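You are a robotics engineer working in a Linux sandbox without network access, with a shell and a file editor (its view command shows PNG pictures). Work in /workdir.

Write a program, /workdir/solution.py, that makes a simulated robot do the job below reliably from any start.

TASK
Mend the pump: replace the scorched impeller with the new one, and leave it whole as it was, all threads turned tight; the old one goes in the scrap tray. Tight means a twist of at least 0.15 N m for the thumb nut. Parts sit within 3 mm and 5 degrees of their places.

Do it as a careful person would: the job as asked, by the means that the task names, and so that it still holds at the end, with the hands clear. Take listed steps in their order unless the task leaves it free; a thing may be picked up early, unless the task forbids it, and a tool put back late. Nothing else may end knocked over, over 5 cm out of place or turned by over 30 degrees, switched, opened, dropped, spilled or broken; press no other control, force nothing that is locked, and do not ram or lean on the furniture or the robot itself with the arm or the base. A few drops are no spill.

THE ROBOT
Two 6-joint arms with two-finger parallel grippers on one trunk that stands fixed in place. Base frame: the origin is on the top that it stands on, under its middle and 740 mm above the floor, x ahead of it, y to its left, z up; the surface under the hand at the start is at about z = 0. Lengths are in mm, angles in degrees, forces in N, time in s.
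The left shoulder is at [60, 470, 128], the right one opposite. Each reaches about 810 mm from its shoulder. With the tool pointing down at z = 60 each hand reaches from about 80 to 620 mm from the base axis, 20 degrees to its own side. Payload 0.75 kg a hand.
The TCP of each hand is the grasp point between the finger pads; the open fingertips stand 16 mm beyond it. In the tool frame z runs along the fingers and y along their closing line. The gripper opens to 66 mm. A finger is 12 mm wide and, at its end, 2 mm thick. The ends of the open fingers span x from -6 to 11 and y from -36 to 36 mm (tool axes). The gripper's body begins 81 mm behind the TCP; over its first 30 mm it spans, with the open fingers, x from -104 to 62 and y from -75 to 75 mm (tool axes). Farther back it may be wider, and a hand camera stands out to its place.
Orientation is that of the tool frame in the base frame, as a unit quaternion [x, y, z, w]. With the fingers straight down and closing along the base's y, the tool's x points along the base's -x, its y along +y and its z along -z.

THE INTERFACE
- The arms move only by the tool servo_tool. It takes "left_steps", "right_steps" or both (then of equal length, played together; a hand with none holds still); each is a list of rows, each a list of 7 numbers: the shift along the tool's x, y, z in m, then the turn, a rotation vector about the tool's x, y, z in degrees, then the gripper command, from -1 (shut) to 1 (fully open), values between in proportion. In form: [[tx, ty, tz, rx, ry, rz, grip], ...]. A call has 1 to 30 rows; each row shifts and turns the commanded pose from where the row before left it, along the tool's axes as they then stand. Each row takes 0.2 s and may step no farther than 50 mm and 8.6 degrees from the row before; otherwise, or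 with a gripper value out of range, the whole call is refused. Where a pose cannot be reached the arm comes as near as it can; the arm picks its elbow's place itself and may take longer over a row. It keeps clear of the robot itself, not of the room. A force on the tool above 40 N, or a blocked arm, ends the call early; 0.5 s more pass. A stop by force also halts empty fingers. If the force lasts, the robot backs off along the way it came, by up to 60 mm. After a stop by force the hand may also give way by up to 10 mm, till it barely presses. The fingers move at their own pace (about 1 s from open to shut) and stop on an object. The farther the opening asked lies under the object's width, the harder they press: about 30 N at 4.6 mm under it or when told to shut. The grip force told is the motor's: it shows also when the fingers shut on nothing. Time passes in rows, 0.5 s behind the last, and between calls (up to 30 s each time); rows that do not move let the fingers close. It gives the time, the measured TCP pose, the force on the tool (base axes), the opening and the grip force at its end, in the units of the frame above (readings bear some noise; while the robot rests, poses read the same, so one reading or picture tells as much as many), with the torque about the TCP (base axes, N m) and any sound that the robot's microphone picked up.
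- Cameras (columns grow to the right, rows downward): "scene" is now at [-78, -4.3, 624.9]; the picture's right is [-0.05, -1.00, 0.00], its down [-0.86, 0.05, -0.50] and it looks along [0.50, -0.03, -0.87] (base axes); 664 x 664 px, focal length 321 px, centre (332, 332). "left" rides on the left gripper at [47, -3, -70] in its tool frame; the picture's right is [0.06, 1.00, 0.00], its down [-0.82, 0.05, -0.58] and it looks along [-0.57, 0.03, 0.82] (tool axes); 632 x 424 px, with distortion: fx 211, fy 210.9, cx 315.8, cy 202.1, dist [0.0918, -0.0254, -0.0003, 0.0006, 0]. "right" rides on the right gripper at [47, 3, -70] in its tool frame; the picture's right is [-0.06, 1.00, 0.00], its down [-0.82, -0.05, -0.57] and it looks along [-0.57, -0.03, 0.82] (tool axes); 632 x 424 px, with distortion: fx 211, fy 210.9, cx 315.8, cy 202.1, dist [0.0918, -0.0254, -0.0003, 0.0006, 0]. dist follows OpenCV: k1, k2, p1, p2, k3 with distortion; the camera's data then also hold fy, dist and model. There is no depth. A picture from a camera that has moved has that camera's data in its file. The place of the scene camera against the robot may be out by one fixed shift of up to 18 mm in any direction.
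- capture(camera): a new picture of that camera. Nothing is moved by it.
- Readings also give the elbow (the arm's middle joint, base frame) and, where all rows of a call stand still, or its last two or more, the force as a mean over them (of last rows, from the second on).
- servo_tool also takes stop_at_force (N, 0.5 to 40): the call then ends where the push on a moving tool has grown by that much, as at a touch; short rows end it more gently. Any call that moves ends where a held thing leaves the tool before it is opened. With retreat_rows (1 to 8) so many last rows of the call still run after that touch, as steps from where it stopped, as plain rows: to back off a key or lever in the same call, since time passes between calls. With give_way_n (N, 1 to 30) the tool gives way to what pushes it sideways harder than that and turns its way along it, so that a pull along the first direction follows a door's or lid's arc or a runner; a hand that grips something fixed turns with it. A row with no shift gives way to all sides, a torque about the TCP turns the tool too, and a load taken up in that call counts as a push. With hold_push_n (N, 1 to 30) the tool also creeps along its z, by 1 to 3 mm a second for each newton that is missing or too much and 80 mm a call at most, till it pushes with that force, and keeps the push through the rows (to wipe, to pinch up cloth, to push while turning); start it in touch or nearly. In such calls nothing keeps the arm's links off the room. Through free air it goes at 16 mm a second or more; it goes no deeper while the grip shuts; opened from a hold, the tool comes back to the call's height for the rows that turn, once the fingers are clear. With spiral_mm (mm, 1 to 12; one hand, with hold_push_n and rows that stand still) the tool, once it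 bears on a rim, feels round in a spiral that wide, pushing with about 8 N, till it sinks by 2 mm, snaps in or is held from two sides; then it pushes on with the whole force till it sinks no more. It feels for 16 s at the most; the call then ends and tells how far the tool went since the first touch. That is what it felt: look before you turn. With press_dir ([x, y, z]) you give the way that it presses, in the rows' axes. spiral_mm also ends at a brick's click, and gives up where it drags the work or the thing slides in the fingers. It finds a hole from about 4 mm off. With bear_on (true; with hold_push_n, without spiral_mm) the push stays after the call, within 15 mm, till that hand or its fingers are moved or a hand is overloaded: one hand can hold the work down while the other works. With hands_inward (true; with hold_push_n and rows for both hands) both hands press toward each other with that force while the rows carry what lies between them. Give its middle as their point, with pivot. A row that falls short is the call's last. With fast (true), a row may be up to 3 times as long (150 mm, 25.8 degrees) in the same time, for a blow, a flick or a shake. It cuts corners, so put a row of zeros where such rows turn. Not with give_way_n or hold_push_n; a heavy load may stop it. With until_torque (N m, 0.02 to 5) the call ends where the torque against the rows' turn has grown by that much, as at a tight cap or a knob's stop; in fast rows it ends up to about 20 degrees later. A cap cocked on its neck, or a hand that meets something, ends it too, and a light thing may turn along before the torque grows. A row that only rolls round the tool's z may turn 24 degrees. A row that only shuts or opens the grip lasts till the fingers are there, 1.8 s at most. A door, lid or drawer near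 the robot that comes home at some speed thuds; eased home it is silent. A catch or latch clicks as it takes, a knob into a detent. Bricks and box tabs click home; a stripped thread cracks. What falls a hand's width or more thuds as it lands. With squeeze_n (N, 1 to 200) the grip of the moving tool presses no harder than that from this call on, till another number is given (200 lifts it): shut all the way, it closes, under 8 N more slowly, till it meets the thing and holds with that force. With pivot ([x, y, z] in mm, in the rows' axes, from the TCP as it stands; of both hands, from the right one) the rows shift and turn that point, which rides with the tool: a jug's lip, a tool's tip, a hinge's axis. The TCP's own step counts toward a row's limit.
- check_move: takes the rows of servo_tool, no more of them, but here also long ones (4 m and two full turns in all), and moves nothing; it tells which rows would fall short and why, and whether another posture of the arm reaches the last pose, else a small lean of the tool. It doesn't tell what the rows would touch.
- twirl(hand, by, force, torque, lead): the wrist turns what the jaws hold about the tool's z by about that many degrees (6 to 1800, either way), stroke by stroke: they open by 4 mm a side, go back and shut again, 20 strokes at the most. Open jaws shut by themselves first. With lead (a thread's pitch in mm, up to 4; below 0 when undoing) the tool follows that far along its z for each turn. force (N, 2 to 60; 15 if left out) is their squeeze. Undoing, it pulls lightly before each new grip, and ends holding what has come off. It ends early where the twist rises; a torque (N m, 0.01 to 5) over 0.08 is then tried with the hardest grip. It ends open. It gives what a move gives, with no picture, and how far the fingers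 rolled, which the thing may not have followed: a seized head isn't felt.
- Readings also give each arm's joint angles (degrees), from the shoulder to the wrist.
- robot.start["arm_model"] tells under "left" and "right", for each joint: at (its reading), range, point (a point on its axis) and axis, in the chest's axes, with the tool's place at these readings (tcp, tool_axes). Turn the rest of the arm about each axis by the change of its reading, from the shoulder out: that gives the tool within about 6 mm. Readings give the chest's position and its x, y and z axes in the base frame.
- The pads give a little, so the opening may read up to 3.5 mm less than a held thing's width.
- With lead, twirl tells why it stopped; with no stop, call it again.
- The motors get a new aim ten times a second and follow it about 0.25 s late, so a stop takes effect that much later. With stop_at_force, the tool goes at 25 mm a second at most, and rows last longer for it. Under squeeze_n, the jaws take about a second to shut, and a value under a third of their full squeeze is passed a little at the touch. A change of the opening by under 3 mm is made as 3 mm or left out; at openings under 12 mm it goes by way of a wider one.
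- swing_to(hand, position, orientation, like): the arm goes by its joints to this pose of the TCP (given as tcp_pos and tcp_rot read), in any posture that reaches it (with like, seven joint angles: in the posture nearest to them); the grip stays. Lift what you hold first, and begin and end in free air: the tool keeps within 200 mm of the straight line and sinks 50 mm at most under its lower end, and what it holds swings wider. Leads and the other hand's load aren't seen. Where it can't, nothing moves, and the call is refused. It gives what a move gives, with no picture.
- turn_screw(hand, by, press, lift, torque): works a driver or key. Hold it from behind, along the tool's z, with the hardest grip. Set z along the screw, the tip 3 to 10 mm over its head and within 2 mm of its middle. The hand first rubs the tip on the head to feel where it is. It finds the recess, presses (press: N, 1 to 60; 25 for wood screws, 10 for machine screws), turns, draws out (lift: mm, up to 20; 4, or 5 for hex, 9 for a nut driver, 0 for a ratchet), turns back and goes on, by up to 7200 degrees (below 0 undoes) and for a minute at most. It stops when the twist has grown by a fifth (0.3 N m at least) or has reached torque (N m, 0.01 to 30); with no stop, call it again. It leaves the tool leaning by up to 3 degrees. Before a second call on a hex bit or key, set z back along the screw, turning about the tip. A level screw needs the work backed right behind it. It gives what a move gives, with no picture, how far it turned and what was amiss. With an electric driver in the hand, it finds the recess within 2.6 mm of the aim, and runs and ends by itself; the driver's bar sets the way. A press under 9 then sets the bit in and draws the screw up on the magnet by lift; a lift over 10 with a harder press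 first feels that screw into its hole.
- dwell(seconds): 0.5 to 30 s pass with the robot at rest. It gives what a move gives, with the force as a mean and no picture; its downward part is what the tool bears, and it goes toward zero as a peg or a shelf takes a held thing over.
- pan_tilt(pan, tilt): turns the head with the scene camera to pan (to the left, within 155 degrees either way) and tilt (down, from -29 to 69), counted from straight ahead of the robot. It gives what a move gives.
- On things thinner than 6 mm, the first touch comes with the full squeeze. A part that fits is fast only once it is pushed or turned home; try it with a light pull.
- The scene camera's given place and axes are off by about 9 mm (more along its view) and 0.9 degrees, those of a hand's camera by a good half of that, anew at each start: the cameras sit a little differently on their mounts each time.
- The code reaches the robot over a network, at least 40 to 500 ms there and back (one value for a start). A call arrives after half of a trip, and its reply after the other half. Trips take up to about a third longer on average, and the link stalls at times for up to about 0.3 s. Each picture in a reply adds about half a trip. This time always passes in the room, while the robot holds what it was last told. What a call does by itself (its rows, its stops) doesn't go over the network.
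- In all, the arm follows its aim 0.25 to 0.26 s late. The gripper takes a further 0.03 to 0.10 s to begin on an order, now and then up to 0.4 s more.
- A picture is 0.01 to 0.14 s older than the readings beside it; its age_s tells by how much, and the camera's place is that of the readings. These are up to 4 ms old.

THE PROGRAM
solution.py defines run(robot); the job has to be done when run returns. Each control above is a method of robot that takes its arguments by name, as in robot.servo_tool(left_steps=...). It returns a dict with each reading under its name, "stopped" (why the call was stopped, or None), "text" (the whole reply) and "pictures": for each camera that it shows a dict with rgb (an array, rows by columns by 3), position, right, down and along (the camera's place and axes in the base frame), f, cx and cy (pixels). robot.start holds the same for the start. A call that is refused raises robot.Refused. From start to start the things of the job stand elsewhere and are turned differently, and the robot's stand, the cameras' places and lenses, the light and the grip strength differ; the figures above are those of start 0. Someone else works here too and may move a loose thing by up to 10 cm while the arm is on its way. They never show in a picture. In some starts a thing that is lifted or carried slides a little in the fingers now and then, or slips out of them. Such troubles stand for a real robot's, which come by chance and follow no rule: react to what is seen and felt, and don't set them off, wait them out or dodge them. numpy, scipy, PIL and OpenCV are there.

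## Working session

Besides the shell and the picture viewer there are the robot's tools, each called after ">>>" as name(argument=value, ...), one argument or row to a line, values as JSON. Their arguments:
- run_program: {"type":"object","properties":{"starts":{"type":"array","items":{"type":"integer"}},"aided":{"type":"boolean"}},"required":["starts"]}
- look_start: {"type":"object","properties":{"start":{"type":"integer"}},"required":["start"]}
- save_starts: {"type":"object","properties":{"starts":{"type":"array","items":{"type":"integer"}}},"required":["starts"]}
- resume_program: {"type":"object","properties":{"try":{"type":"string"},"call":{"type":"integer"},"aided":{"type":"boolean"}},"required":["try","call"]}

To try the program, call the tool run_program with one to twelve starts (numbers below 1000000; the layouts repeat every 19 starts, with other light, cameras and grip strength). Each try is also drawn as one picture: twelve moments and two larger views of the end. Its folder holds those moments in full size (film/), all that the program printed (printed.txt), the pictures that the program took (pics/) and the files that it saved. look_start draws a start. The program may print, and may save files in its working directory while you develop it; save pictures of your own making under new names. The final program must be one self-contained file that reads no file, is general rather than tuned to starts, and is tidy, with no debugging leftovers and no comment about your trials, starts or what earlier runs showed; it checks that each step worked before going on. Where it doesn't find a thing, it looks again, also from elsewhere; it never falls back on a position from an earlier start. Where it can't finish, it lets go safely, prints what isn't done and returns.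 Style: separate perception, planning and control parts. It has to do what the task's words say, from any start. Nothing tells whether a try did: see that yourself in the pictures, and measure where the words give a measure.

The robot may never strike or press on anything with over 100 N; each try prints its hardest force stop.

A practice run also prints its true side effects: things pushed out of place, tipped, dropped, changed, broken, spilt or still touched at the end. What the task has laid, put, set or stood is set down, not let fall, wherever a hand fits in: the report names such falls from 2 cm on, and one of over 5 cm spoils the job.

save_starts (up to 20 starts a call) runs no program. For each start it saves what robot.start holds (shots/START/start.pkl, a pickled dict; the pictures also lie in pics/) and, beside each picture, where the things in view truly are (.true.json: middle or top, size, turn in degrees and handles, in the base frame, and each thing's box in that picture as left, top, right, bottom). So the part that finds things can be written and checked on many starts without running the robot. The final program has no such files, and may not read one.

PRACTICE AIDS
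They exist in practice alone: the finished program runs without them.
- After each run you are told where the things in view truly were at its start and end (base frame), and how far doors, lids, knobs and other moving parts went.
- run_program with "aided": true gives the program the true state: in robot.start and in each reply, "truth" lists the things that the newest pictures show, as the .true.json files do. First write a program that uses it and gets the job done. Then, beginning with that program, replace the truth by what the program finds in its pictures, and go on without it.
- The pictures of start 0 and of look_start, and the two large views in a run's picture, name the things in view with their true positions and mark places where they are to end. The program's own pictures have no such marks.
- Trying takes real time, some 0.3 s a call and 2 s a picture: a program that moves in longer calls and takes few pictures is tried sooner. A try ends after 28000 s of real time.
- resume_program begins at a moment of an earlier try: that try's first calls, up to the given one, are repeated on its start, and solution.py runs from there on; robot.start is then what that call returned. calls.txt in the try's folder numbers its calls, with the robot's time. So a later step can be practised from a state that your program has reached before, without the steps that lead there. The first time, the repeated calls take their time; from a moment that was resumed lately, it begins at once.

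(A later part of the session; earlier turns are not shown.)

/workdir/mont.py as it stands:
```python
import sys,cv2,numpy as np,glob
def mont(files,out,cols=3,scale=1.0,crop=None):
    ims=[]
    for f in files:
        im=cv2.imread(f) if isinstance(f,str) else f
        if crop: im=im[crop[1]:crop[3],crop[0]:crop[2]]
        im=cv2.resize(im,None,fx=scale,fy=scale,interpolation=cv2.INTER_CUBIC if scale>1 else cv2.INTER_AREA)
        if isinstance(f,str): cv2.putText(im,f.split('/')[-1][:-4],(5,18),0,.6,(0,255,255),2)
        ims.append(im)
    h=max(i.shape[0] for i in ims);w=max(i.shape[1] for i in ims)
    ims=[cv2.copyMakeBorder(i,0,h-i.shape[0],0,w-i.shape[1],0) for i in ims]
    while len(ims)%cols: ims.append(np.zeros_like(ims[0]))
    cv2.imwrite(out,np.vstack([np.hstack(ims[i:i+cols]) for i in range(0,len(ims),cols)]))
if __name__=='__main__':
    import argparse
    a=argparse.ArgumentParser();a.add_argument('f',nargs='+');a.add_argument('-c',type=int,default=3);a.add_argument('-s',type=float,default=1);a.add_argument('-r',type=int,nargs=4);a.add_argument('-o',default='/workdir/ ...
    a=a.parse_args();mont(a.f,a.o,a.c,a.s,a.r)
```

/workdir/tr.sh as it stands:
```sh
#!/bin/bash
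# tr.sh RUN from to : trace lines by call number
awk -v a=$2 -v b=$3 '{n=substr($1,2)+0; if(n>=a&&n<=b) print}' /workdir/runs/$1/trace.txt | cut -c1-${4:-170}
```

>>> run_program(
  starts=[110,112,113,115,118,119,121,122,123,124,128,130],
  aided=true,
)

```text
start 110: the program ran to its end; ended at 1543 s after 907 calls; force stops 0; side effects: none; picture: runs/057_start110/film.png
truly, at the start (base frame, mm): pump housing middle [273.0, -30.0, 113.0], turned -90.0 degrees; new impeller middle [195.0, 146.0, 20.0], turned 101.0 degrees; thumb nut middle [327.0, -30.0, 118.0], turned -90.0 degrees; thumb nut middle [259.0, 13.0, 118.0], turned -90.0 degrees; thumb nut middle [259.0, -74.0, 118.0], turned -90.0 degrees; scorched impeller middle [279.0, -30.0, 98.0], turned -90.0 degrees; pump scrap top [281.0, -245.0, 15.0], turned -90.0 degrees; pump motor middle [280.0, -30.0, 67.0], turned -90.0 degrees; scrap tray middle [281.0, -245.0, 25.0], turned -90.0 degrees; pump job board middle [341.0, -30.0, 17.0], turned -90.0 degrees; pump leaflet middle [620.0, -305.0, 133.0], turned -89.0 degrees
truly, at the end (base frame, mm): pump housing middle [273.0, -35.0, 113.0], turned -90.0 degrees; new impeller middle [278.0, -35.0, 98.0], turned 88.0 degrees; thumb nut middle [326.0, -35.0, 118.0], turned 6.0 degrees; thumb nut middle [258.0, 9.0, 118.0], turned -21.0 degrees; thumb nut middle [258.0, -78.0, 118.0], turned -77.0 degrees; scorched impeller middle [285.0, -246.0, 24.0], turned -90.0 degrees; pump scrap top [281.0, -245.0, 15.0], turned -90.0 degrees; scrap tray middle [281.0, -245.0, 25.0], turned -90.0 degrees; pump leaflet middle [620.0, -305.0, 133.0], turned -89.0 degrees; pump motor middle [279.0, -35.0, 67.0], turned -90.0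 degrees; pump job board middle [341.0, -30.0, 17.0], turned -90.0 degrees
0 find the pump call 0 | 1 take off nut 1 call 11 | 2 take off nut 2 call 100 | 3 take off nut 3 call 173 | 4 take off the housing call 242 | 5 put the scorched impeller in the tray call 282 | 6 fit the new impeller call 322 | 7 put the housing back call 413 | 8 tighten nut 1 call 491 | 9 tighten nut 2 call 628 | 10 tighten nut 3 call 741 | 11 check the pump call 848 | DONE 1532.8 2230
   (call 903, pic 241)

start 112: the program ran to its end; ended at 1338 s after 965 calls; force stops 0; side effects: none; picture: runs/057_start112/film.png
truly, at the start (base frame, mm): pump housing middle [273.0, 20.0, 113.0], turned -90.0 degrees; new impeller middle [280.0, 200.0, 20.0], turned 152.0 degrees; thumb nut middle [327.0, 20.0, 118.0], turned -90.0 degrees; thumb nut middle [259.0, 64.0, 118.0], turned -90.0 degrees; thumb nut middle [259.0, -23.0, 118.0], turned -90.0 degrees; scorched impeller middle [279.0, 20.0, 98.0], turned -90.0 degrees; pump scrap top [281.0, -195.0, 15.0], turned -90.0 degrees; pump motor middle [280.0, 20.0, 67.0], turned -90.0 degrees; pump job board middle [341.0, 20.0, 17.0], turned -90.0 degrees; scrap tray middle [281.0, -195.0, 25.0], turned -90.0 degrees; pump leaflet middle [613.0, -238.0, 133.0], turned -91.0 degrees
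truly, at the end (base frame, mm): pump housing middle [272.0, 18.0, 113.0], turned -89.0 degrees; new impeller middle [278.0, 19.0, 98.0], turned 91.0 degrees; thumb nut middle [326.0, 19.0, 118.0], turned -141.0 degrees; thumb nut middle [257.0, 62.0, 118.0], turned 0.0 degrees; thumb nut middle [258.0, -25.0, 118.0], turned -145.0 degrees; scorched impeller middle [280.0, -192.0, 24.0], turned -88.0 degrees; pump scrap top [281.0, -195.0, 15.0], turned -90.0 degrees; scrap tray middle [281.0, -195.0, 25.0], turned -90.0 degrees; pump leaflet middle [613.0, -238.0, 133.0], turned -91.0 degrees; pump motor middle [279.0, 19.0, 67.0], turned -90.0 degrees; pump job board middle [341.0, 20.0, 17.0], turned -90.0 degrees
0 find the pump call 0 | 1 take off nut 1 call 11 | 2 take off nut 2 call 83 | 3 take off nut 3 call 153 | 4 take off the housing call 233 | 5 put the scorched impeller in the tray call 271 | 6 fit the new impeller call 325 | 7 put the housing back call 416 | 8 tighten nut 1 call 532 | 9 tighten nut 2 call 643 | 10 tighten nut 3 call 768 | 11 check the pump call 885 | DONE 1328.4 2143
   (call 961, pic 274)

start 113: the program ran to its end; ended at 1444 s after 952 calls; force stops 0; side effects: none; picture: runs/057_start113/film.png
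truly, at the start (base frame, mm): pump housing middle [273.0, 20.0, 113.0], turned -90.0 degrees; new impeller middle [178.0, 132.0, 18.0], turned -4.0 degrees; thumb nut middle [327.0, 20.0, 118.0], turned -90.0 degrees; thumb nut middle [259.0, 64.0, 118.0], turned -90.0 degrees; thumb nut middle [259.0, -23.0, 118.0], turned -90.0 degrees; scorched impeller middle [279.0, 20.0, 98.0], turned -90.0 degrees; pump scrap top [281.0, -195.0, 15.0], turned -90.0 degrees; scrap tray middle [281.0, -195.0, 25.0], turned -90.0 degrees; pump motor middle [280.0, 20.0, 67.0], turned -90.0 degrees; pump job board middle [341.0, 20.0, 17.0], turned -90.0 degrees; pump leaflet middle [611.0, -250.0, 133.0], turned -90.0 degrees
truly, at the end (base frame, mm): pump housing middle [273.0, 18.0, 113.0], turned -89.0 degrees; new impeller middle [279.0, 18.0, 98.0], turned 1.0 degrees; thumb nut middle [327.0, 18.0, 118.0], turned -161.0 degrees; thumb nut middle [258.0, 62.0, 118.0], turned 145.0 degrees; thumb nut middle [258.0, -25.0, 118.0], turned 40.0 degrees; scorched impeller middle [282.0, -194.0, 24.0], turned -89.0 degrees; pump scrap top [281.0, -195.0, 15.0], turned -90.0 degrees; scrap tray middle [281.0, -195.0, 25.0], turned -90.0 degrees; pump leaflet middle [611.0, -250.0, 133.0], turned -90.0 degrees; pump motor middle [279.0, 18.0, 67.0], turned -90.0 degrees
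0 find the pump call 0 | 1 take off nut 1 call 11 | the thumb nut slipped out of the fingers; trying again
   (call 78, pic 21)
2 take off nut 2 call 150 | 3 take off nut 3 call 224 | 4 take off the housing call 291 | 5 put the scorched impeller in the tray call 335 | 6 fit the new impeller call 386 | 7 put the housing back call 458 | 8 tighten nut 1 call 535 | 9 tighten nut 2 call 641 | 10 tighten nut 3 call 747 | 11 check the pump call 875 | DONE 1434.7 2110
   (call 948, pic 256)

start 115: the program ran to its end; ended at 1594 s after 908 calls; force stops 0; side effects: none; picture: runs/057_start115/film.png
truly, at the start (base frame, mm): pump housing middle [273.0, -80.0, 113.0], turned -90.0 degrees; new impeller middle [203.0, 127.0, 20.0], turned 153.0 degrees; thumb nut middle [327.0, -80.0, 118.0], turned -90.0 degrees; thumb nut middle [259.0, -37.0, 118.0], turned -90.0 degrees; thumb nut middle [259.0, -124.0, 118.0], turned -90.0 degrees; pump scrap top [281.0, -295.0, 15.0], turned -90.0 degrees; pump motor middle [280.0, -80.0, 67.0], turned -90.0 degrees; pump job board middle [341.0, -80.0, 17.0], turned -90.0 degrees; scrap tray middle [281.0, -295.0, 25.0], turned -90.0 degrees; pump leaflet middle [615.0, -415.0, 133.0], turned -90.0 degrees
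truly, at the end (base frame, mm): pump housing middle [273.0, -79.0, 113.0], turned -90.0 degrees; new impeller middle [279.0, -79.0, 98.0], turned -180.0 degrees; thumb nut middle [327.0, -79.0, 118.0], turned -131.0 degrees; thumb nut middle [259.0, -36.0, 118.0], turned 5.0 degrees; thumb nut middle [259.0, -123.0, 118.0], turned -121.0 degrees; scorched impeller middle [286.0, -291.0, 24.0], turned -89.0 degrees; pump scrap top [281.0, -294.0, 15.0], turned -90.0 degrees; scrap tray middle [281.0, -294.0, 25.0], turned -90.0 degrees; pump leaflet middle [615.0, -415.0, 133.0], turned -90.0 degrees; pump motor middle [280.0, -79.0, 67.0], turned -90.0 degrees; pump job board middle [341.0, -79.0, 17.0], turned -90.0 degrees
0 find the pump call 0 | 1 take off nut 1 call 11 | 2 take off nut 2 call 80 | 3 take off nut 3 call 150 | 4 take off the housing call 216 | 5 put the scorched impeller in the tray call 263 | 6 fit the new impeller call 303 | 7 put the housing back call 415 | 8 tighten nut 1 call 481 | 9 tighten nut 2 call 591 | 10 tighten nut 3 call 705 | 11 check the pump call 825 | DONE 1583.6 2305
   (call 904, pic 245)

start 118: the program ran to its end; ended at 350 s after 157 calls; force stops 0; side effects: none; picture: runs/057_start118/film.png
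truly, at the start (base frame, mm): pump housing middle [273.0, 20.0, 113.0], turned -90.0 degrees; new impeller middle [166.0, 72.0, 14.0], turned -67.0 degrees; thumb nut middle [327.0, 20.0, 118.0], turned -90.0 degrees; thumb nut middle [259.0, 64.0, 118.0], turned -90.0 degrees; thumb nut middle [259.0, -23.0, 118.0], turned -90.0 degrees; scorched impeller middle [279.0, 20.0, 98.0], turned -90.0 degrees; pump scrap top [281.0, -195.0, 15.0], turned -90.0 degrees; scrap tray middle [281.0, -195.0, 25.0], turned -90.0 degrees; pump motor middle [280.0, 20.0, 67.0], turned -90.0 degrees; pump job board middle [341.0, 20.0, 17.0], turned -90.0 degrees; pump leaflet middle [611.0, -250.0, 133.0], turned -90.0 degrees
truly, at the end (base frame, mm): pump housing middle [273.0, 20.0, 113.0], turned -90.0 degrees; new impeller middle [166.0, 72.0, 14.0], turned -68.0 degrees; thumb nut middle [327.0, 20.0, 118.0], turned -90.0 degrees; thumb nut middle [258.0, 63.0, 118.0], turned -90.0 degrees; thumb nut middle [259.0, -24.0, 123.0], turned 6.0 degrees; scorched impeller middle [279.0, 20.0, 98.0], turned -90.0 degrees; pump scrap top [281.0, -195.0, 15.0], turned -90.0 degrees; scrap tray middle [281.0, -195.0, 25.0], turned -90.0 degrees; pump leaflet middle [611.0, -250.0, 133.0], turned -90.0 degrees; pump motor middle [280.0, 20.0, 67.0], turned -90.0 degrees
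0 find the pump call 0 | 1 take off nut 1 call 11 | the pump is not seen clearly; trying again
   (call 19, pic 6)
the nut is not seen on its stud; trying again
   (call 45, pic 13)
the nut is not seen on its stud; trying again
   (call 69, pic 16)
the nut is not seen on its stud; trying again
   (call 114, pic 30)
the nut is not seen on its stud; trying again
   (call 130, pic 33)
GIVING UP the pump is not seen clearly
   (call 153, pic 39)

start 119: the program ran to its end; ended at 1297 s after 941 calls; force stops 0; side effects: none; picture: runs/057_start119/film.png
truly, at the start (base frame, mm): pump housing middle [273.0, 20.0, 113.0], turned -90.0 degrees; new impeller middle [246.0, 152.0, 20.0], turned -61.0 degrees; thumb nut middle [327.0, 20.0, 118.0], turned -90.0 degrees; thumb nut middle [259.0, 64.0, 118.0], turned -90.0 degrees; thumb nut middle [259.0, -23.0, 118.0], turned -90.0 degrees; scorched impeller middle [279.0, 20.0, 98.0], turned -90.0 degrees; pump scrap top [281.0, -195.0, 15.0], turned -90.0 degrees; pump motor middle [280.0, 20.0, 67.0], turned -90.0 degrees; pump job board middle [341.0, 20.0, 17.0], turned -90.0 degrees; scrap tray middle [281.0, -195.0, 25.0], turned -90.0 degrees; pump leaflet middle [617.0, -271.0, 133.0], turned -89.0 degrees
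truly, at the end (base frame, mm): pump housing middle [273.0, 19.0, 113.0], turned -91.0 degrees; new impeller middle [279.0, 19.0, 98.0], turned -91.0 degrees; thumb nut middle [327.0, 18.0, 118.0], turned -51.0 degrees; thumb nut middle [259.0, 63.0, 118.0], turned 139.0 degrees; thumb nut middle [258.0, -24.0, 118.0], turned -161.0 degrees; scorched impeller middle [280.0, -197.0, 24.0], turned -91.0 degrees; pump scrap top [281.0, -195.0, 15.0], turned -90.0 degrees; scrap tray middle [281.0, -195.0, 25.0], turned -90.0 degrees; pump leaflet middle [617.0, -271.0, 133.0], turned -89.0 degrees; pump motor middle [280.0, 19.0, 67.0], turned -91.0 degrees
0 find the pump call 0 | 1 take off nut 1 call 11 | 2 take off nut 2 call 81 | 3 take off nut 3 call 152 | 4 take off the housing call 237 | 5 put the scorched impeller in the tray call 283 | 6 fit the new impeller call 342 | 7 put the housing back call 440 | 8 tighten nut 1 call 517 | 9 tighten nut 2 call 625 | 10 tighten nut 3 call 730 | 11 check the pump call 852 | DONE 1286.7 1967
   (call 937, pic 252)

start 121: the program ran to its end; ended at 2177 s after 1084 calls; force stops 0; side effects: none; picture: runs/057_start121/film.png
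truly, at the start (base frame, mm): pump housing middle [273.0, 20.0, 113.0], turned -90.0 degrees; new impeller middle [240.0, 134.0, 20.0], turned -136.0 degrees; thumb nut middle [327.0, 20.0, 118.0], turned -90.0 degrees; thumb nut middle [259.0, 63.0, 118.0], turned -90.0 degrees; thumb nut middle [259.0, -24.0, 118.0], turned -90.0 degrees; pump scrap top [281.0, -195.0, 15.0], turned -90.0 degrees; pump motor middle [280.0, 20.0, 67.0], turned -90.0 degrees; scrap tray middle [281.0, -195.0, 25.0], turned -90.0 degrees; pump job board middle [341.0, 20.0, 17.0], turned -90.0 degrees; pump leaflet middle [613.0, -257.0, 133.0], turned -90.0 degrees
truly, at the end (base frame, mm): pump housing middle [274.0, 19.0, 113.0], turned -92.0 degrees; thumb nut middle [328.0, 17.0, 118.0], turned 84.0 degrees; thumb nut middle [262.0, 63.0, 118.0], turned 155.0 degrees; thumb nut middle [258.0, -24.0, 118.0], turned 148.0 degrees; scorched impeller middle [284.0, -194.0, 24.0], turned -91.0 degrees; pump scrap top [281.0, -195.0, 15.0], turned -90.0 degrees; scrap tray middle [281.0, -195.0, 25.0], turned -90.0 degrees; pump leaflet middle [613.0, -257.0, 133.0], turned -90.0 degrees; pump motor middle [281.0, 19.0, 67.0], turned -92.0 degrees
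0 find the pump call 0 | 1 take off nut 1 call 17 | the thumb nut slipped out of the fingers; trying again
   (call 82, pic 25)
2 take off nut 2 call 112 | 3 take off nut 3 call 184 | the thumb nut slipped out of the fingers; trying again
   (call 235, pic 68)
4 take off the housing call 349 | 5 put the scorched impeller in the tray call 393 | 6 fit the new impeller call 446 | 7 put the housing back call 510 | 8 tighten nut 1 call 580 | 9 tighten nut 2 call 684 | 10 tighten nut 3 call 791 | the thumb nut slipped out of the fingers; trying again
   (call 811, pic 231)
11 check the pump call 1014 | DONE 2165.9 2915
   (call 1080, pic 295)

start 122: the program ran to its end; ended at 1362 s after 871 calls; force stops 0; side effects: none; picture: runs/057_start122/film.png
truly, at the start (base frame, mm): pump housing middle [273.0, 20.0, 113.0], turned -90.0 degrees; new impeller middle [164.0, 106.0, 14.0], turned -151.0 degrees; thumb nut middle [327.0, 20.0, 118.0], turned -90.0 degrees; thumb nut middle [259.0, 63.0, 118.0], turned -90.0 degrees; thumb nut middle [259.0, -24.0, 118.0], turned -90.0 degrees; pump scrap top [281.0, -195.0, 15.0], turned -90.0 degrees; scrap tray middle [281.0, -195.0, 25.0], turned -90.0 degrees; pump motor middle [280.0, 20.0, 67.0], turned -90.0 degrees; pump job board middle [341.0, 20.0, 17.0], turned -90.0 degrees; pump leaflet middle [617.0, -256.0, 133.0], turned -91.0 degrees
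truly, at the end (base frame, mm): pump housing middle [274.0, 18.0, 113.0], turned -90.0 degrees; thumb nut middle [327.0, 18.0, 118.0], turned 8.0 degrees; thumb nut middle [259.0, 61.0, 118.0], turned 162.0 degrees; thumb nut middle [259.0, -26.0, 118.0], turned 42.0 degrees; scorched impeller middle [279.0, -194.0, 24.0], turned -90.0 degrees; pump scrap top [281.0, -195.0, 15.0], turned -90.0 degrees; scrap tray middle [281.0, -195.0, 25.0], turned -90.0 degrees; pump leaflet middle [617.0, -256.0, 133.0], turned -91.0 degrees; pump motor middle [280.0, 18.0, 67.0], turned -90.0 degrees
0 find the pump call 0 | 1 take off nut 1 call 11 | 2 take off nut 2 call 80 | 3 take off nut 3 call 146 | 4 take off the housing call 220 | 5 put the scorched impeller in the tray call 265 | 6 fit the new impeller call 314 | 7 put the housing back call 390 | 8 tighten nut 1 call 469 | 9 tighten nut 2 call 570 | 10 tighten nut 3 call 664 | 11 check the pump call 800 | DONE 1351.8 1996
   (call 867, pic 248)

start 123: the program ran to its end; ended at 1417 s after 916 calls; force stops 0; side effects: none; picture: runs/057_start123/film.png
truly, at the start (base frame, mm): pump housing middle [273.0, 20.0, 113.0], turned -90.0 degrees; new impeller middle [170.0, -21.0, 15.0], turned -163.0 degrees; thumb nut middle [327.0, 20.0, 118.0], turned -90.0 degrees; thumb nut middle [259.0, 64.0, 118.0], turned -90.0 degrees; thumb nut middle [259.0, -23.0, 118.0], turned -90.0 degrees; scorched impeller middle [279.0, 20.0, 98.0], turned -90.0 degrees; pump scrap top [281.0, -195.0, 15.0], turned -90.0 degrees; scrap tray middle [281.0, -195.0, 25.0], turned -90.0 degrees; pump motor middle [280.0, 20.0, 67.0], turned -90.0 degrees; pump job board middle [341.0, 20.0, 17.0],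 turned -90.0 degrees; pump leaflet middle [618.0, -232.0, 133.0], turned -89.0 degrees
truly, at the end (base frame, mm): pump housing middle [272.0, 17.0, 113.0], turned -89.0 degrees; new impeller middle [278.0, 17.0, 98.0], turned -179.0 degrees; thumb nut middle [326.0, 18.0, 118.0], turned -178.0 degrees; thumb nut middle [257.0, 60.0, 118.0], turned 107.0 degrees; thumb nut middle [258.0, -27.0, 118.0], turned 122.0 degrees; scorched impeller middle [281.0, -193.0, 24.0], turned -90.0 degrees; pump scrap top [282.0, -195.0, 15.0], turned -90.0 degrees; scrap tray middle [282.0, -195.0, 25.0], turned -90.0 degrees; pump leaflet middle [618.0, -232.0, 133.0], turned -89.0 degrees; pump motor middle [279.0, 17.0, 67.0], turned -89.0 degrees
0 find the pump call 0 | 1 take off nut 1 call 11 | 2 take off nut 2 call 92 | 3 take off nut 3 call 149 | 4 take off the housing call 225 | 5 put the scorched impeller in the tray call 269 | 6 fit the new impeller call 313 | 7 put the housing back call 397 | 8 tighten nut 1 call 469 | 9 tighten nut 2 call 568 | 10 tighten nut 3 call 680 | the thumb nut slipped out of the fingers; trying again
   (call 693, pic 202)
11 check the pump call 837 | DONE 1406.6 2103
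   (call 912, pic 253)

start 124: the program ran to its end; ended at 1429 s after 889 calls; force stops 0; side effects: none; picture: runs/057_start124/film.png
truly, at the start (base frame, mm): pump housing middle [273.0, -30.0, 113.0], turned -90.0 degrees; new impeller middle [201.0, 143.0, 20.0], turned 131.0 degrees; thumb nut middle [327.0, -30.0, 118.0], turned -90.0 degrees; thumb nut middle [259.0, 14.0, 118.0], turned -90.0 degrees; thumb nut middle [259.0, -73.0, 118.0], turned -90.0 degrees; pump scrap top [281.0, -245.0, 15.0], turned -90.0 degrees; scrap tray middle [281.0, -245.0, 25.0], turned -90.0 degrees; pump motor middle [280.0, -30.0, 67.0], turned -90.0 degrees; pump job board middle [341.0, -30.0, 17.0], turned -90.0 degrees; pump leaflet middle [611.0, -300.0, 133.0], turned -90.0 degrees
truly, at the end (base frame, mm): pump housing middle [272.0, -32.0, 113.0], turned -91.0 degrees; new impeller middle [278.0, -32.0, 98.0], turned -180.0 degrees; thumb nut middle [326.0, -32.0, 118.0], turned 28.0 degrees; thumb nut middle [258.0, 12.0, 118.0], turned -132.0 degrees; thumb nut middle [257.0, -75.0, 118.0], turned 43.0 degrees; scorched impeller middle [283.0, -243.0, 24.0], turned -88.0 degrees; pump scrap top [281.0, -245.0, 15.0], turned -90.0 degrees; scrap tray middle [281.0, -245.0, 25.0], turned -90.0 degrees; pump leaflet middle [611.0, -300.0, 133.0], turned -90.0 degrees; pump motor middle [279.0, -32.0, 67.0], turned -91.0 degrees; pump job board middle [341.0, -30.0, 17.0], turned -90.0 degrees
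0 find the pump call 0 | 1 take off nut 1 call 11 | 2 take off nut 2 call 92 | 3 take off nut 3 call 163 | 4 take off the housing call 226 | 5 put the scorched impeller in the tray call 266 | 6 fit the new impeller call 305 | 7 put the housing back call 414 | 8 tighten nut 1 call 500 | 9 tighten nut 2 call 608 | 10 tighten nut 3 call 717 | 11 check the pump call 822 | DONE 1418.6 2159
   (call 885, pic 241)

start 128: the program ran to its end; ended at 1360 s after 909 calls; force stops 0; side effects: none; picture: runs/057_start128/film.png
truly, at the start (base frame, mm): pump housing middle [273.0, 20.0, 113.0], turned -90.0 degrees; new impeller middle [163.0, -43.0, 14.0], turned -61.0 degrees; thumb nut middle [327.0, 20.0, 118.0], turned -90.0 degrees; thumb nut middle [259.0, 64.0, 118.0], turned -90.0 degrees; thumb nut middle [259.0, -23.0, 118.0], turned -90.0 degrees; scorched impeller middle [279.0, 20.0, 98.0], turned -90.0 degrees; pump scrap top [281.0, -195.0, 15.0], turned -90.0 degrees; pump motor middle [280.0, 20.0, 67.0], turned -90.0 degrees; scrap tray middle [281.0, -195.0, 25.0], turned -90.0 degrees; pump job board middle [341.0, 20.0, 17.0], turned -90.0 degrees; pump leaflet middle [611.0, -250.0, 133.0], turned -90.0 degrees
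truly, at the end (base frame, mm): pump housing middle [276.0, 18.0, 113.0], turned -91.0 degrees; thumb nut middle [330.0, 17.0, 118.0], turned 108.0 degrees; thumb nut middle [262.0, 62.0, 118.0], turned 118.0 degrees; thumb nut middle [261.0, -25.0, 118.0], turned 131.0 degrees; scorched impeller middle [280.0, -195.0, 24.0], turned -87.0 degrees; pump scrap top [282.0, -195.0, 15.0], turned -90.0 degrees; scrap tray middle [282.0, -195.0, 25.0], turned -90.0 degrees; pump leaflet middle [611.0, -250.0, 133.0], turned -90.0 degrees; pump motor middle [283.0, 18.0, 67.0], turned -91.0 degrees; pump job board middle [341.0, 20.0, 17.0], turned -90.0 degrees
0 find the pump call 0 | 1 take off nut 1 call 11 | 2 take off nut 2 call 88 | 3 take off nut 3 call 151 | 4 take off the housing call 227 | 5 put the scorched impeller in the tray call 273 | 6 fit the new impeller call 326 | 7 put the housing back call 411 | 8 tighten nut 1 call 482 | 9 tighten nut 2 call 611 | 10 tighten nut 3 call 737 | 11 check the pump call 829 | DONE 1349.7 1990
   (call 905, pic 232)

start 130: the program ran to its end; ended at 1605 s after 995 calls; force stops 0; side effects: none; picture: runs/057_start130/film.png
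truly, at the start (base frame, mm): pump housing middle [273.0, -80.0, 113.0], turned -90.0 degrees; new impeller middle [159.0, -28.0, 13.0], turned 77.0 degrees; thumb nut middle [327.0, -80.0, 118.0], turned -90.0 degrees; thumb nut middle [259.0, -37.0, 118.0], turned -90.0 degrees; thumb nut middle [259.0, -124.0, 118.0], turned -90.0 degrees; pump scrap top [281.0, -295.0, 15.0], turned -90.0 degrees; pump leaflet middle [613.0, -329.0, 133.0], turned -89.0 degrees; scrap tray middle [281.0, -295.0, 25.0], turned -90.0 degrees; pump motor middle [280.0, -80.0, 67.0], turned -90.0 degrees; pump job board middle [341.0, -80.0, 17.0], turned -90.0 degrees
truly, at the end (base frame, mm): pump housing middle [273.0, -82.0, 113.0], turned -91.0 degrees; thumb nut middle [327.0, -83.0, 118.0], turned 166.0 degrees; thumb nut middle [259.0, -39.0, 118.0], turned 122.0 degrees; thumb nut middle [258.0, -126.0, 118.0], turned -123.0 degrees; scorched impeller middle [282.0, -295.0, 24.0], turned -92.0 degrees; pump scrap top [281.0, -295.0, 15.0], turned -90.0 degrees; scrap tray middle [281.0, -295.0, 25.0], turned -90.0 degrees; pump motor middle [280.0, -82.0, 67.0], turned -91.0 degrees; pump leaflet middle [613.0, -329.0, 133.0], turned -89.0 degrees; pump job board middle [341.0, -80.0, 17.0], turned -90.0 degrees
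0 find the pump call 0 | 1 take off nut 1 call 11 | 2 take off nut 2 call 80 | 3 take off nut 3 call 155 | 4 take off the housing call 226 | 5 put the scorched impeller in the tray call 272 | 6 fit the new impeller call 312 | 7 put the housing back call 380 | 8 tighten nut 1 call 444 | the thumb nut slipped out of the fingers; trying again
   (call 456, pic 120)
the thumb nut slipped out of the fingers; trying again
   (call 474, pic 124)
the thumb nut is no longer between the fingers; trying again
   (call 571, pic 147)
the thumb nut is no longer between the fingers; trying again
   (call 596, pic 151)
the thumb nut is no longer between the fingers; trying again
   (call 618, pic 158)
9 tighten nut 2 call 731 | 10 tighten nut 3 call 827 | 11 check the pump call 925 | DONE 1595.8 2313
   (call 991, pic 263)
```

```bash
cd /workdir && ./tr.sh 057_start118 0 75 190 | head -120
```

```text
[0 t0 p-1] ===== 0 find the pump 
[0 t0 p-1] REST
[1 t4 p-1]   follow 15 l tip [268.   391.16 231.22] F[ 2.7 -0.1  1.7] gap 65.9 err [-2.09  1.41  1.22] j [ 20. -26. 112.   1.  94.  20.]
[1 t4 p-1] REST
[2 t8 p-1]   follow 12 r tip [ 267.87 -389.1   231.91] F[2.  0.5 1.3] gap 65.9 err [-2.32  0.71  1.91] j [ 21. -26. 112.   0.  94.  21.]
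[3 t8 p0]     findpump  0.59 322 [ 269.73   20.62  -17.55    0.16   -1.27 -115.79]
[3 t8 p0] ENGAGE
[3 t8 p0] REST
[4 t11 p0]   roll 1 (0, 14) True twist 0.01 l tip [267.16 392.08 230.81] F[ 2.6 -1.   1.4] gap 14.4
[6 t13 p1]   roll 1 (0, 40) True twist -0.02 l tip [267.05 392.09 230.73] F[ 1.5 -0.9  0.8] gap 40.5
[8 t15 p2]   roll 1 (0, 66.0) True twist 0.02 l tip [266.84 392.18 230.61] F[1.8 0.  0.6] gap 65.9
[9 t15 p3] fingers 0.99 [-3.49  0.51 -4.53  0.85  0.34  0.02]
[10 t21 p3]   follow 19 l tip [268.32  19.79 186.2 ] F[-2.2  3.8 -1.6] gap 65.9 err [-1.51 -0.83 -0.04] j [65. 29. 53. -0. 98. 65.]
[11 t21 p4]     pump 70 0.61 296 [-5.57 -6.33  0.79 -2.17  3.23  0.19]
[11 t21 p4] ===== 1 take off nut 1 p housing [273.0, 20.0, 113.0] y-90.0 t0;  impeller [166.0, 72.0, 14.0] y-67.0 t18; thumb nut [327.0, 20.0, 118.0] y-90.0 t0; thumb nut [259.0, 64.0, 118.0
[11 t21 p4] ENGAGE
[11 t21 p4] REST
[12 t24 p4]   roll 1 (0, 32) True twist 0.04 l tip [269.63  19.32 185.63] F[-1.6  3.3 -1.6] gap 31.9
[13 t30 p4]   follow 25 l tip [253.63 -21.78 159.58] F[ 1.2 -5.4  2.2] gap 31.9 err [-1.09 -0.5   2.58] j [ 67.  37.  44.   3.  98. -96.]
[14 t30 p5]     pump 40 0.59 225 [ 2.37 -1.71  5.79 -0.14 -0.26  0.2 ]
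[14 t30 p5] CLOSE_IN
[15 t34 p5]   follow 6 l tip [254.27 -21.63 128.19] F[ 2.5 -5.7  1.1] gap 31.9 err [-0.35 -0.43 -2.81] j [ 67.  37.  49.   3.  93. -96.]
[18 t38 p5]   settle 3 [-0.28 -0.11 -1.22  0.37  0.02  0.2 ] [ 0.5  1.  -2.1]
[19 t38 p6]     pump 0 0.31 93 [-1.17  1.76 -1.59  0.93  0.66  0.44]
[19 t38 p6]     pump 30 0.47 143 [-0.94  0.14 -5.12  0.12  0.2  10.93]
[19 t38 p6] PRINT the pump is not seen clearly; trying again
[19 t38 p6] RECOVER
[21 t42 p6]   roll 1 (0, 41.9) True twist 0.03 l tip [254.58 -21.6  128.81] F[ 2.3 -4.2  1. ] gap 42.0
[22 t46 p6]   follow 12 l tip [255.01 -21.01 177.21] F[-2.8  5.7 -1.8] gap 42.0 err [0.32 0.71 3.41] j [ 67.  39.  37.   3. 103. -96.]
[22 t46 p6] REST
[23 t52 p6]   follow 24 l tip [268.05 392.55 230.53] F[ 0.6 -0.2 -1.6] gap 42.0 err [-2.22  2.8   0.53] j [ 17. -25. 110.   4.  96.  18.]
[23 t52 p6] REST
[24 t52 p7] ENGAGE
[24 t52 p7] REST
[25 t55 p7]   roll 1 (0, 32) True twist 0.02 l tip [268.46 393.55 232.99] F[ 0.4  0.  -0.6] gap 31.9
[26 t61 p7]   follow 25 l tip [251.83 -20.02 169.6 ] F[ 0.8 -0.4  1. ] gap 31.9 err [-2.98  1.58 12.59] j [ 67.  36.  43.   3.  99. -95.]
[27 t61 p8]     pump 40 0.57 221 [-0.64  1.5  -4.31  0.38  0.24 -0.29]
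[27 t61 p8] CLOSE_IN
[28 t66 p8]   follow 11 l tip [253.82 -21.82 128.88] F[-0.1 -1.2  1.2] gap 31.9 err [-0.82 -0.61 -2.12] j [ 67.  37.  49.   3.  93. -96.]
[32 t71 p8]   settle 4 [-0.68 -0.61 -0.42  0.22 -0.03  0.08] [-0.9  0.9 -2. ]
[33 t71 p9]     pump 0 0.51 148 [-1.41 -1.06 -1.2  -0.22 -0.    0.5 ]
[33 t71 p9]     pump 30 0.5 148 [-1.51 -1.13 -1.13 -0.24  0.03 -8.81]
[33 t71 p9]     track thumb nut 0.92 66 [-0.12 -0.02  0.02 -0.    0.3   0.  ]
[33 t71 p9]   nut height 0.02
[34 t74 p9]   follow 4 l tip [255.77 -21.06 112.52] F[ 2.  -6.3  1.2] gap 31.9 err [ 1.13  0.26 -3.3 ] j [ 67.  37.  54.   4.  89. -96.]
[35 t75 p9]   settle 1 [-0.26 -0.45  0.28 -0.3   0.32  0.09] [-1.2  2.5 -2.4]
[37 t76 p10]     pump 0 0.55 142 [ 0.7   0.13  0.93 -0.07 -0.04  0.2 ]
[37 t76 p10]     pump 30 0.55 144 [ 0.7   0.19  0.94 -0.04 -0.05  0.22]
[37 t76 p10]     track thumb nut 0.9 65 [-0.    0.02  0.27  0.17  0.02  0.  ]
[37 t76 p10]   nut height 0.29
[39 t80 p10]   settle 2 [ 0.08 -0.32 -0.62 -0.21  0.06 -0.15] [-0.2  0.4 -0.2]
[41 t81 p11]     pump 0 0.56 149 [ 0.11 -0.42 -0.13 -0.07 -0.07 -0.17]
[41 t81 p11]     pump 30 0.55 145 [ 0.21 -0.25 -0.09  0.01 -0.11 -0.09]
[41 t81 p11]     track thumb nut 0.94 68 [ 0.13 -0.    0.01  0.17  0.06 -0.  ]
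[41 t81 p11]   nut height 0.3
[42 t89 p11]   roll 24 (0, 32) True twist 0.0 l tip [254.53 -20.98 117.77] F[ 0.1  1.1 -1.4] gap 31.7
[43 t89 p12]     pump 0 0.54 144 [ 0.07  0.57 -0.04  0.04  0.07  0.1 ]
[43 t89 p12]     pump 30 0.53 143 [ 0.12  0.62 -0.03  0.07  0.05  0.1 ]
[43 t89 p12]     track thumb nut 0.96 69 [-0.   -0.03  0.24  0.07  0.17 -0.  ]
[43 t89 p12]   nut height 0.54
[44 t98 p12]   roll 24 (0, 32) True twist -0.01 l tip [254.53 -22.14 119.1 ] F[ 1.3 -3.   0.9] gap 32.3
[45 t98 p13]     pump 0 0.51 136 [ 0.36 -0.01  0.19  0.14 -0.14  0.12]
[45 t98 p13]     pump 30 0.51 138 [ 0.12 -0.5   0.11 -0.08 -0.04 10.8 ]
[45 t98 p13]     track thumb nut 0.22 14 [-0.08 -0.1  -0.01 -0.26 -0.04  0.  ]
[45 t98 p13] PRINT the nut is not seen on its stud; trying again
[45 t98 p13] RECOVER
[47 t102 p13]   roll 1 (0, 42.3) True twist -0.02 l tip [247.01 -17.11 119.46] F[ 2.2 -4.   1.9] gap 42.4
[48 t106 p13]   follow 12 l tip [246.81 -16.87 167.07] F[-2.2  6.5 -1.6] gap 42.4 err [-0.19  0.29  2.61] j [ 67.  38.  41.   4.  99. -95.]
[48 t106 p13] ENGAGE
[48 t106 p13] REST
[49 t107 p13]   roll 1 (0, 32) True twist -0.01 l tip [246.7  -16.64 167.55] F[-2.1  5.2 -2.2] gap 32.3
[50 t108 p13]   follow 3 l tip [255.01 -20.59 166.86] F[ 1.2 -4.   0.8] gap 32.3 err [0.32 0.91 9.32] j [ 66.  40.  38.   4. 101. -86.]
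[51 t108 p14]     pump 40 0.62 249 [  1.81   1.67   0.38   0.14   0.06 -11.73]
[51 t108 p14] CLOSE_IN
[52 t113 p14]   follow 10 l tip [253.81 -21.18 125.16] F[ 3.4 -6.4  0.7] gap 32.3 err [-0.7  -0.09 -6.38] j [ 67.  38.  50.   4.  93. -96.]
[55 t116 p14]   settle 3 [ 0.29  0.32 -1.17  0.23 -0.12  0.03] [ 1.8 -4.  -1.1]
[56 t116 p15]     pump 0 0.5 146 [-0.93  0.08 -0.86 -0.02  0.    0.76]
[56 t116 p15]     pump 30 0.52 153 [-0.95  0.09 -0.86 -0.02  0.01  0.82]
[56 t116 p15]     track thumb nut 0.9 65 [-0.14 -0.03  0.37 -0.04  0.27  0.  ]
[56 t116 p15]   nut height 0.9
[57 t120 p15]   follow 4 l tip [254.67 -20.79 118.03] F[ 1.8 -5.5  0.9] gap 32.3 err [0.01 0.54 1.32] j [ 67.  37.  53.   4.  89. -96.]
[67 t131 p15]   settle 10 [ 0.21 -0.05  0.21 -0.15  0.09 -0.06] [-1.1  2.3 -2.1]
[69 t132 p16]     pump 0 0.51 136 [-0.25 -0.02  0.77 -0.03  0.02  0.17]
[69 t132 p16]     pump 30 0.56 147 [-0.32 -0.2   0.72 -0.11  0.05  9.7 ]
[69 t132 p16]     track thumb nut 0.31 19 [-0.   -0.64 -1.47 -0.18 -0.09  0.  ]
[69 t132 p16] PRINT the nut is not seen on its stud; trying again
[69 t132 p16] RECOVER
[71 t136 p16]   roll 1 (0, 42.3) True twist -0.02 l tip [247.4  -17.16 114.1 ] F[-0.7  0.8 -0.5] gap 42.4
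[72 t140 p16]   follow 12 l tip [246.99 -16.76 160.32] F[-2.1  5.3 -2.4] gap 42.4 err [-0.37  0.44  1.22] j [ 67.  38.  43.   4.  98. -96.]
[72 t140 p16] ENGAGE
[72 t140 p16] REST
[73 t141 p16]   roll 1 (0, 32) True twist -0.02 l tip [247.27 -17.41 161.31] F[-0.1  1.8  0.2] gap 32.3
[74 t143 p16]   follow 3 l tip [253.77 -20.84 163.59] F[ 1.5 -4.1  2.2] gap 32.3 err [-0.86  0.65  5.69] j [ 66.  39.  39.   4. 100. -87.]
[75 t143 p17]     pump 40 0.61 238 [  2.     1.12   0.35   0.11  -0.14 -10.27]
[75 t143 p17] CLOSE_IN
  File "solution.py", line 2246, in run
    repair.attempt(*step[1:], tries=TRIES)
    ~~~~~~~~~~~~~~^^^^^^^^^^^^^^^^^^^^^^^^
  File "solution.py", line 1878, in attempt
    return step(*arguments)
  File "solution.py", line 1952, in take_off_nut
    heights.append(self.stay_over(hand, nut, grip))
                   ~~~~~~~~~~~~~~^^^^^^^^^^^^^^^^^
  File "solution.py", line 1927, in stay_over
    height = self.watch_nut(hand, nut)
  File "solution.py", line 2166, in w
    r = g(*a, **k)
  File "solution.py", line 1915, in watch_nut
    view = self.see_pump(hand, unsure=nut)
  File "solution.py", line 2166, in w
    r = g(*a, **k)
  File "solution.py", line 1546, in see_pump
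    raise PumpLost('the pump is not seen clearly')
<run_path>.PumpLost: the pump is not seen clearly
```

```bash
cd /workdir && cat lv.py; python lv.py 057_start118 0 4 5 6 7 8 -c 3
```

```text
import pickle,sys,glob,cv2,numpy as np,argparse
from mont import mont
def load(run): return pickle.load(open(glob.glob(f'/workdir/runs/{run}/log.pkl')[0],'rb'))
def pic(l):
    p=dict(l['pic']);p['rgb']=cv2.imdecode(p['rgb'],1);return p
def getview(l):
    import prog
    v=prog.View(pic(l))
    if 'pose' in l: v.pose=l['pose']@l['mount'];v.hide_fingers(l['pose'],l['gap'])
    return v
def show(items,cols=3,scale=1,crop=None,fits=True):
    ims=[]
    for name,l in items:
        im=pic(l)['rgb'][:,:,::-1].copy();o=np.zeros(2)
        if crop: im=im[crop[1]:crop[3],crop[0]:crop[2]];o=np.array(crop[:2])
        im=cv2.resize(im,None,fx=scale,fy=scale,interpolation=cv2.INTER_CUBIC if scale>1 else cv2.INTER_AREA)
        txt=''
        for f,col in zip(l['fits'][-3:] if fits else [],[(0,0,255),(255,0,255),(0,255,255)]):
            for p in f['pix']:
                q=(p-o+.5)*scale-.5;cv2.circle(im,(int(q[0]*16),int(q[1]*16)),14,col,-1,cv2.LINE_AA,4)
            txt+=f" {f['share']:.2f}"
        cv2.putText(im,f"{name} {l['where'][-40:]}{txt}",(3,14),0,.45,(0,255,255),1);ims.append(im)
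    mont(ims,'/workdir/v/a.png',cols)
if __name__=='__main__':
    a=argparse.ArgumentParser();a.add_argument('i',nargs='+');a.add_argument('-c',type=int,default=3);a.add_argument('-s',type=float,default=1);a.add_argument('-r',type=int,nargs=4);a.add_argument('-n',action='store_true')
    a=a.parse_args();items=[]
    for x in a.i:
        if '_' in x: L=load(x);run=x
        else: items.append((run[-3:]+':'+x,L[int(x)]))
    show(items,a.c,a.s,a.r,not a.n)
```

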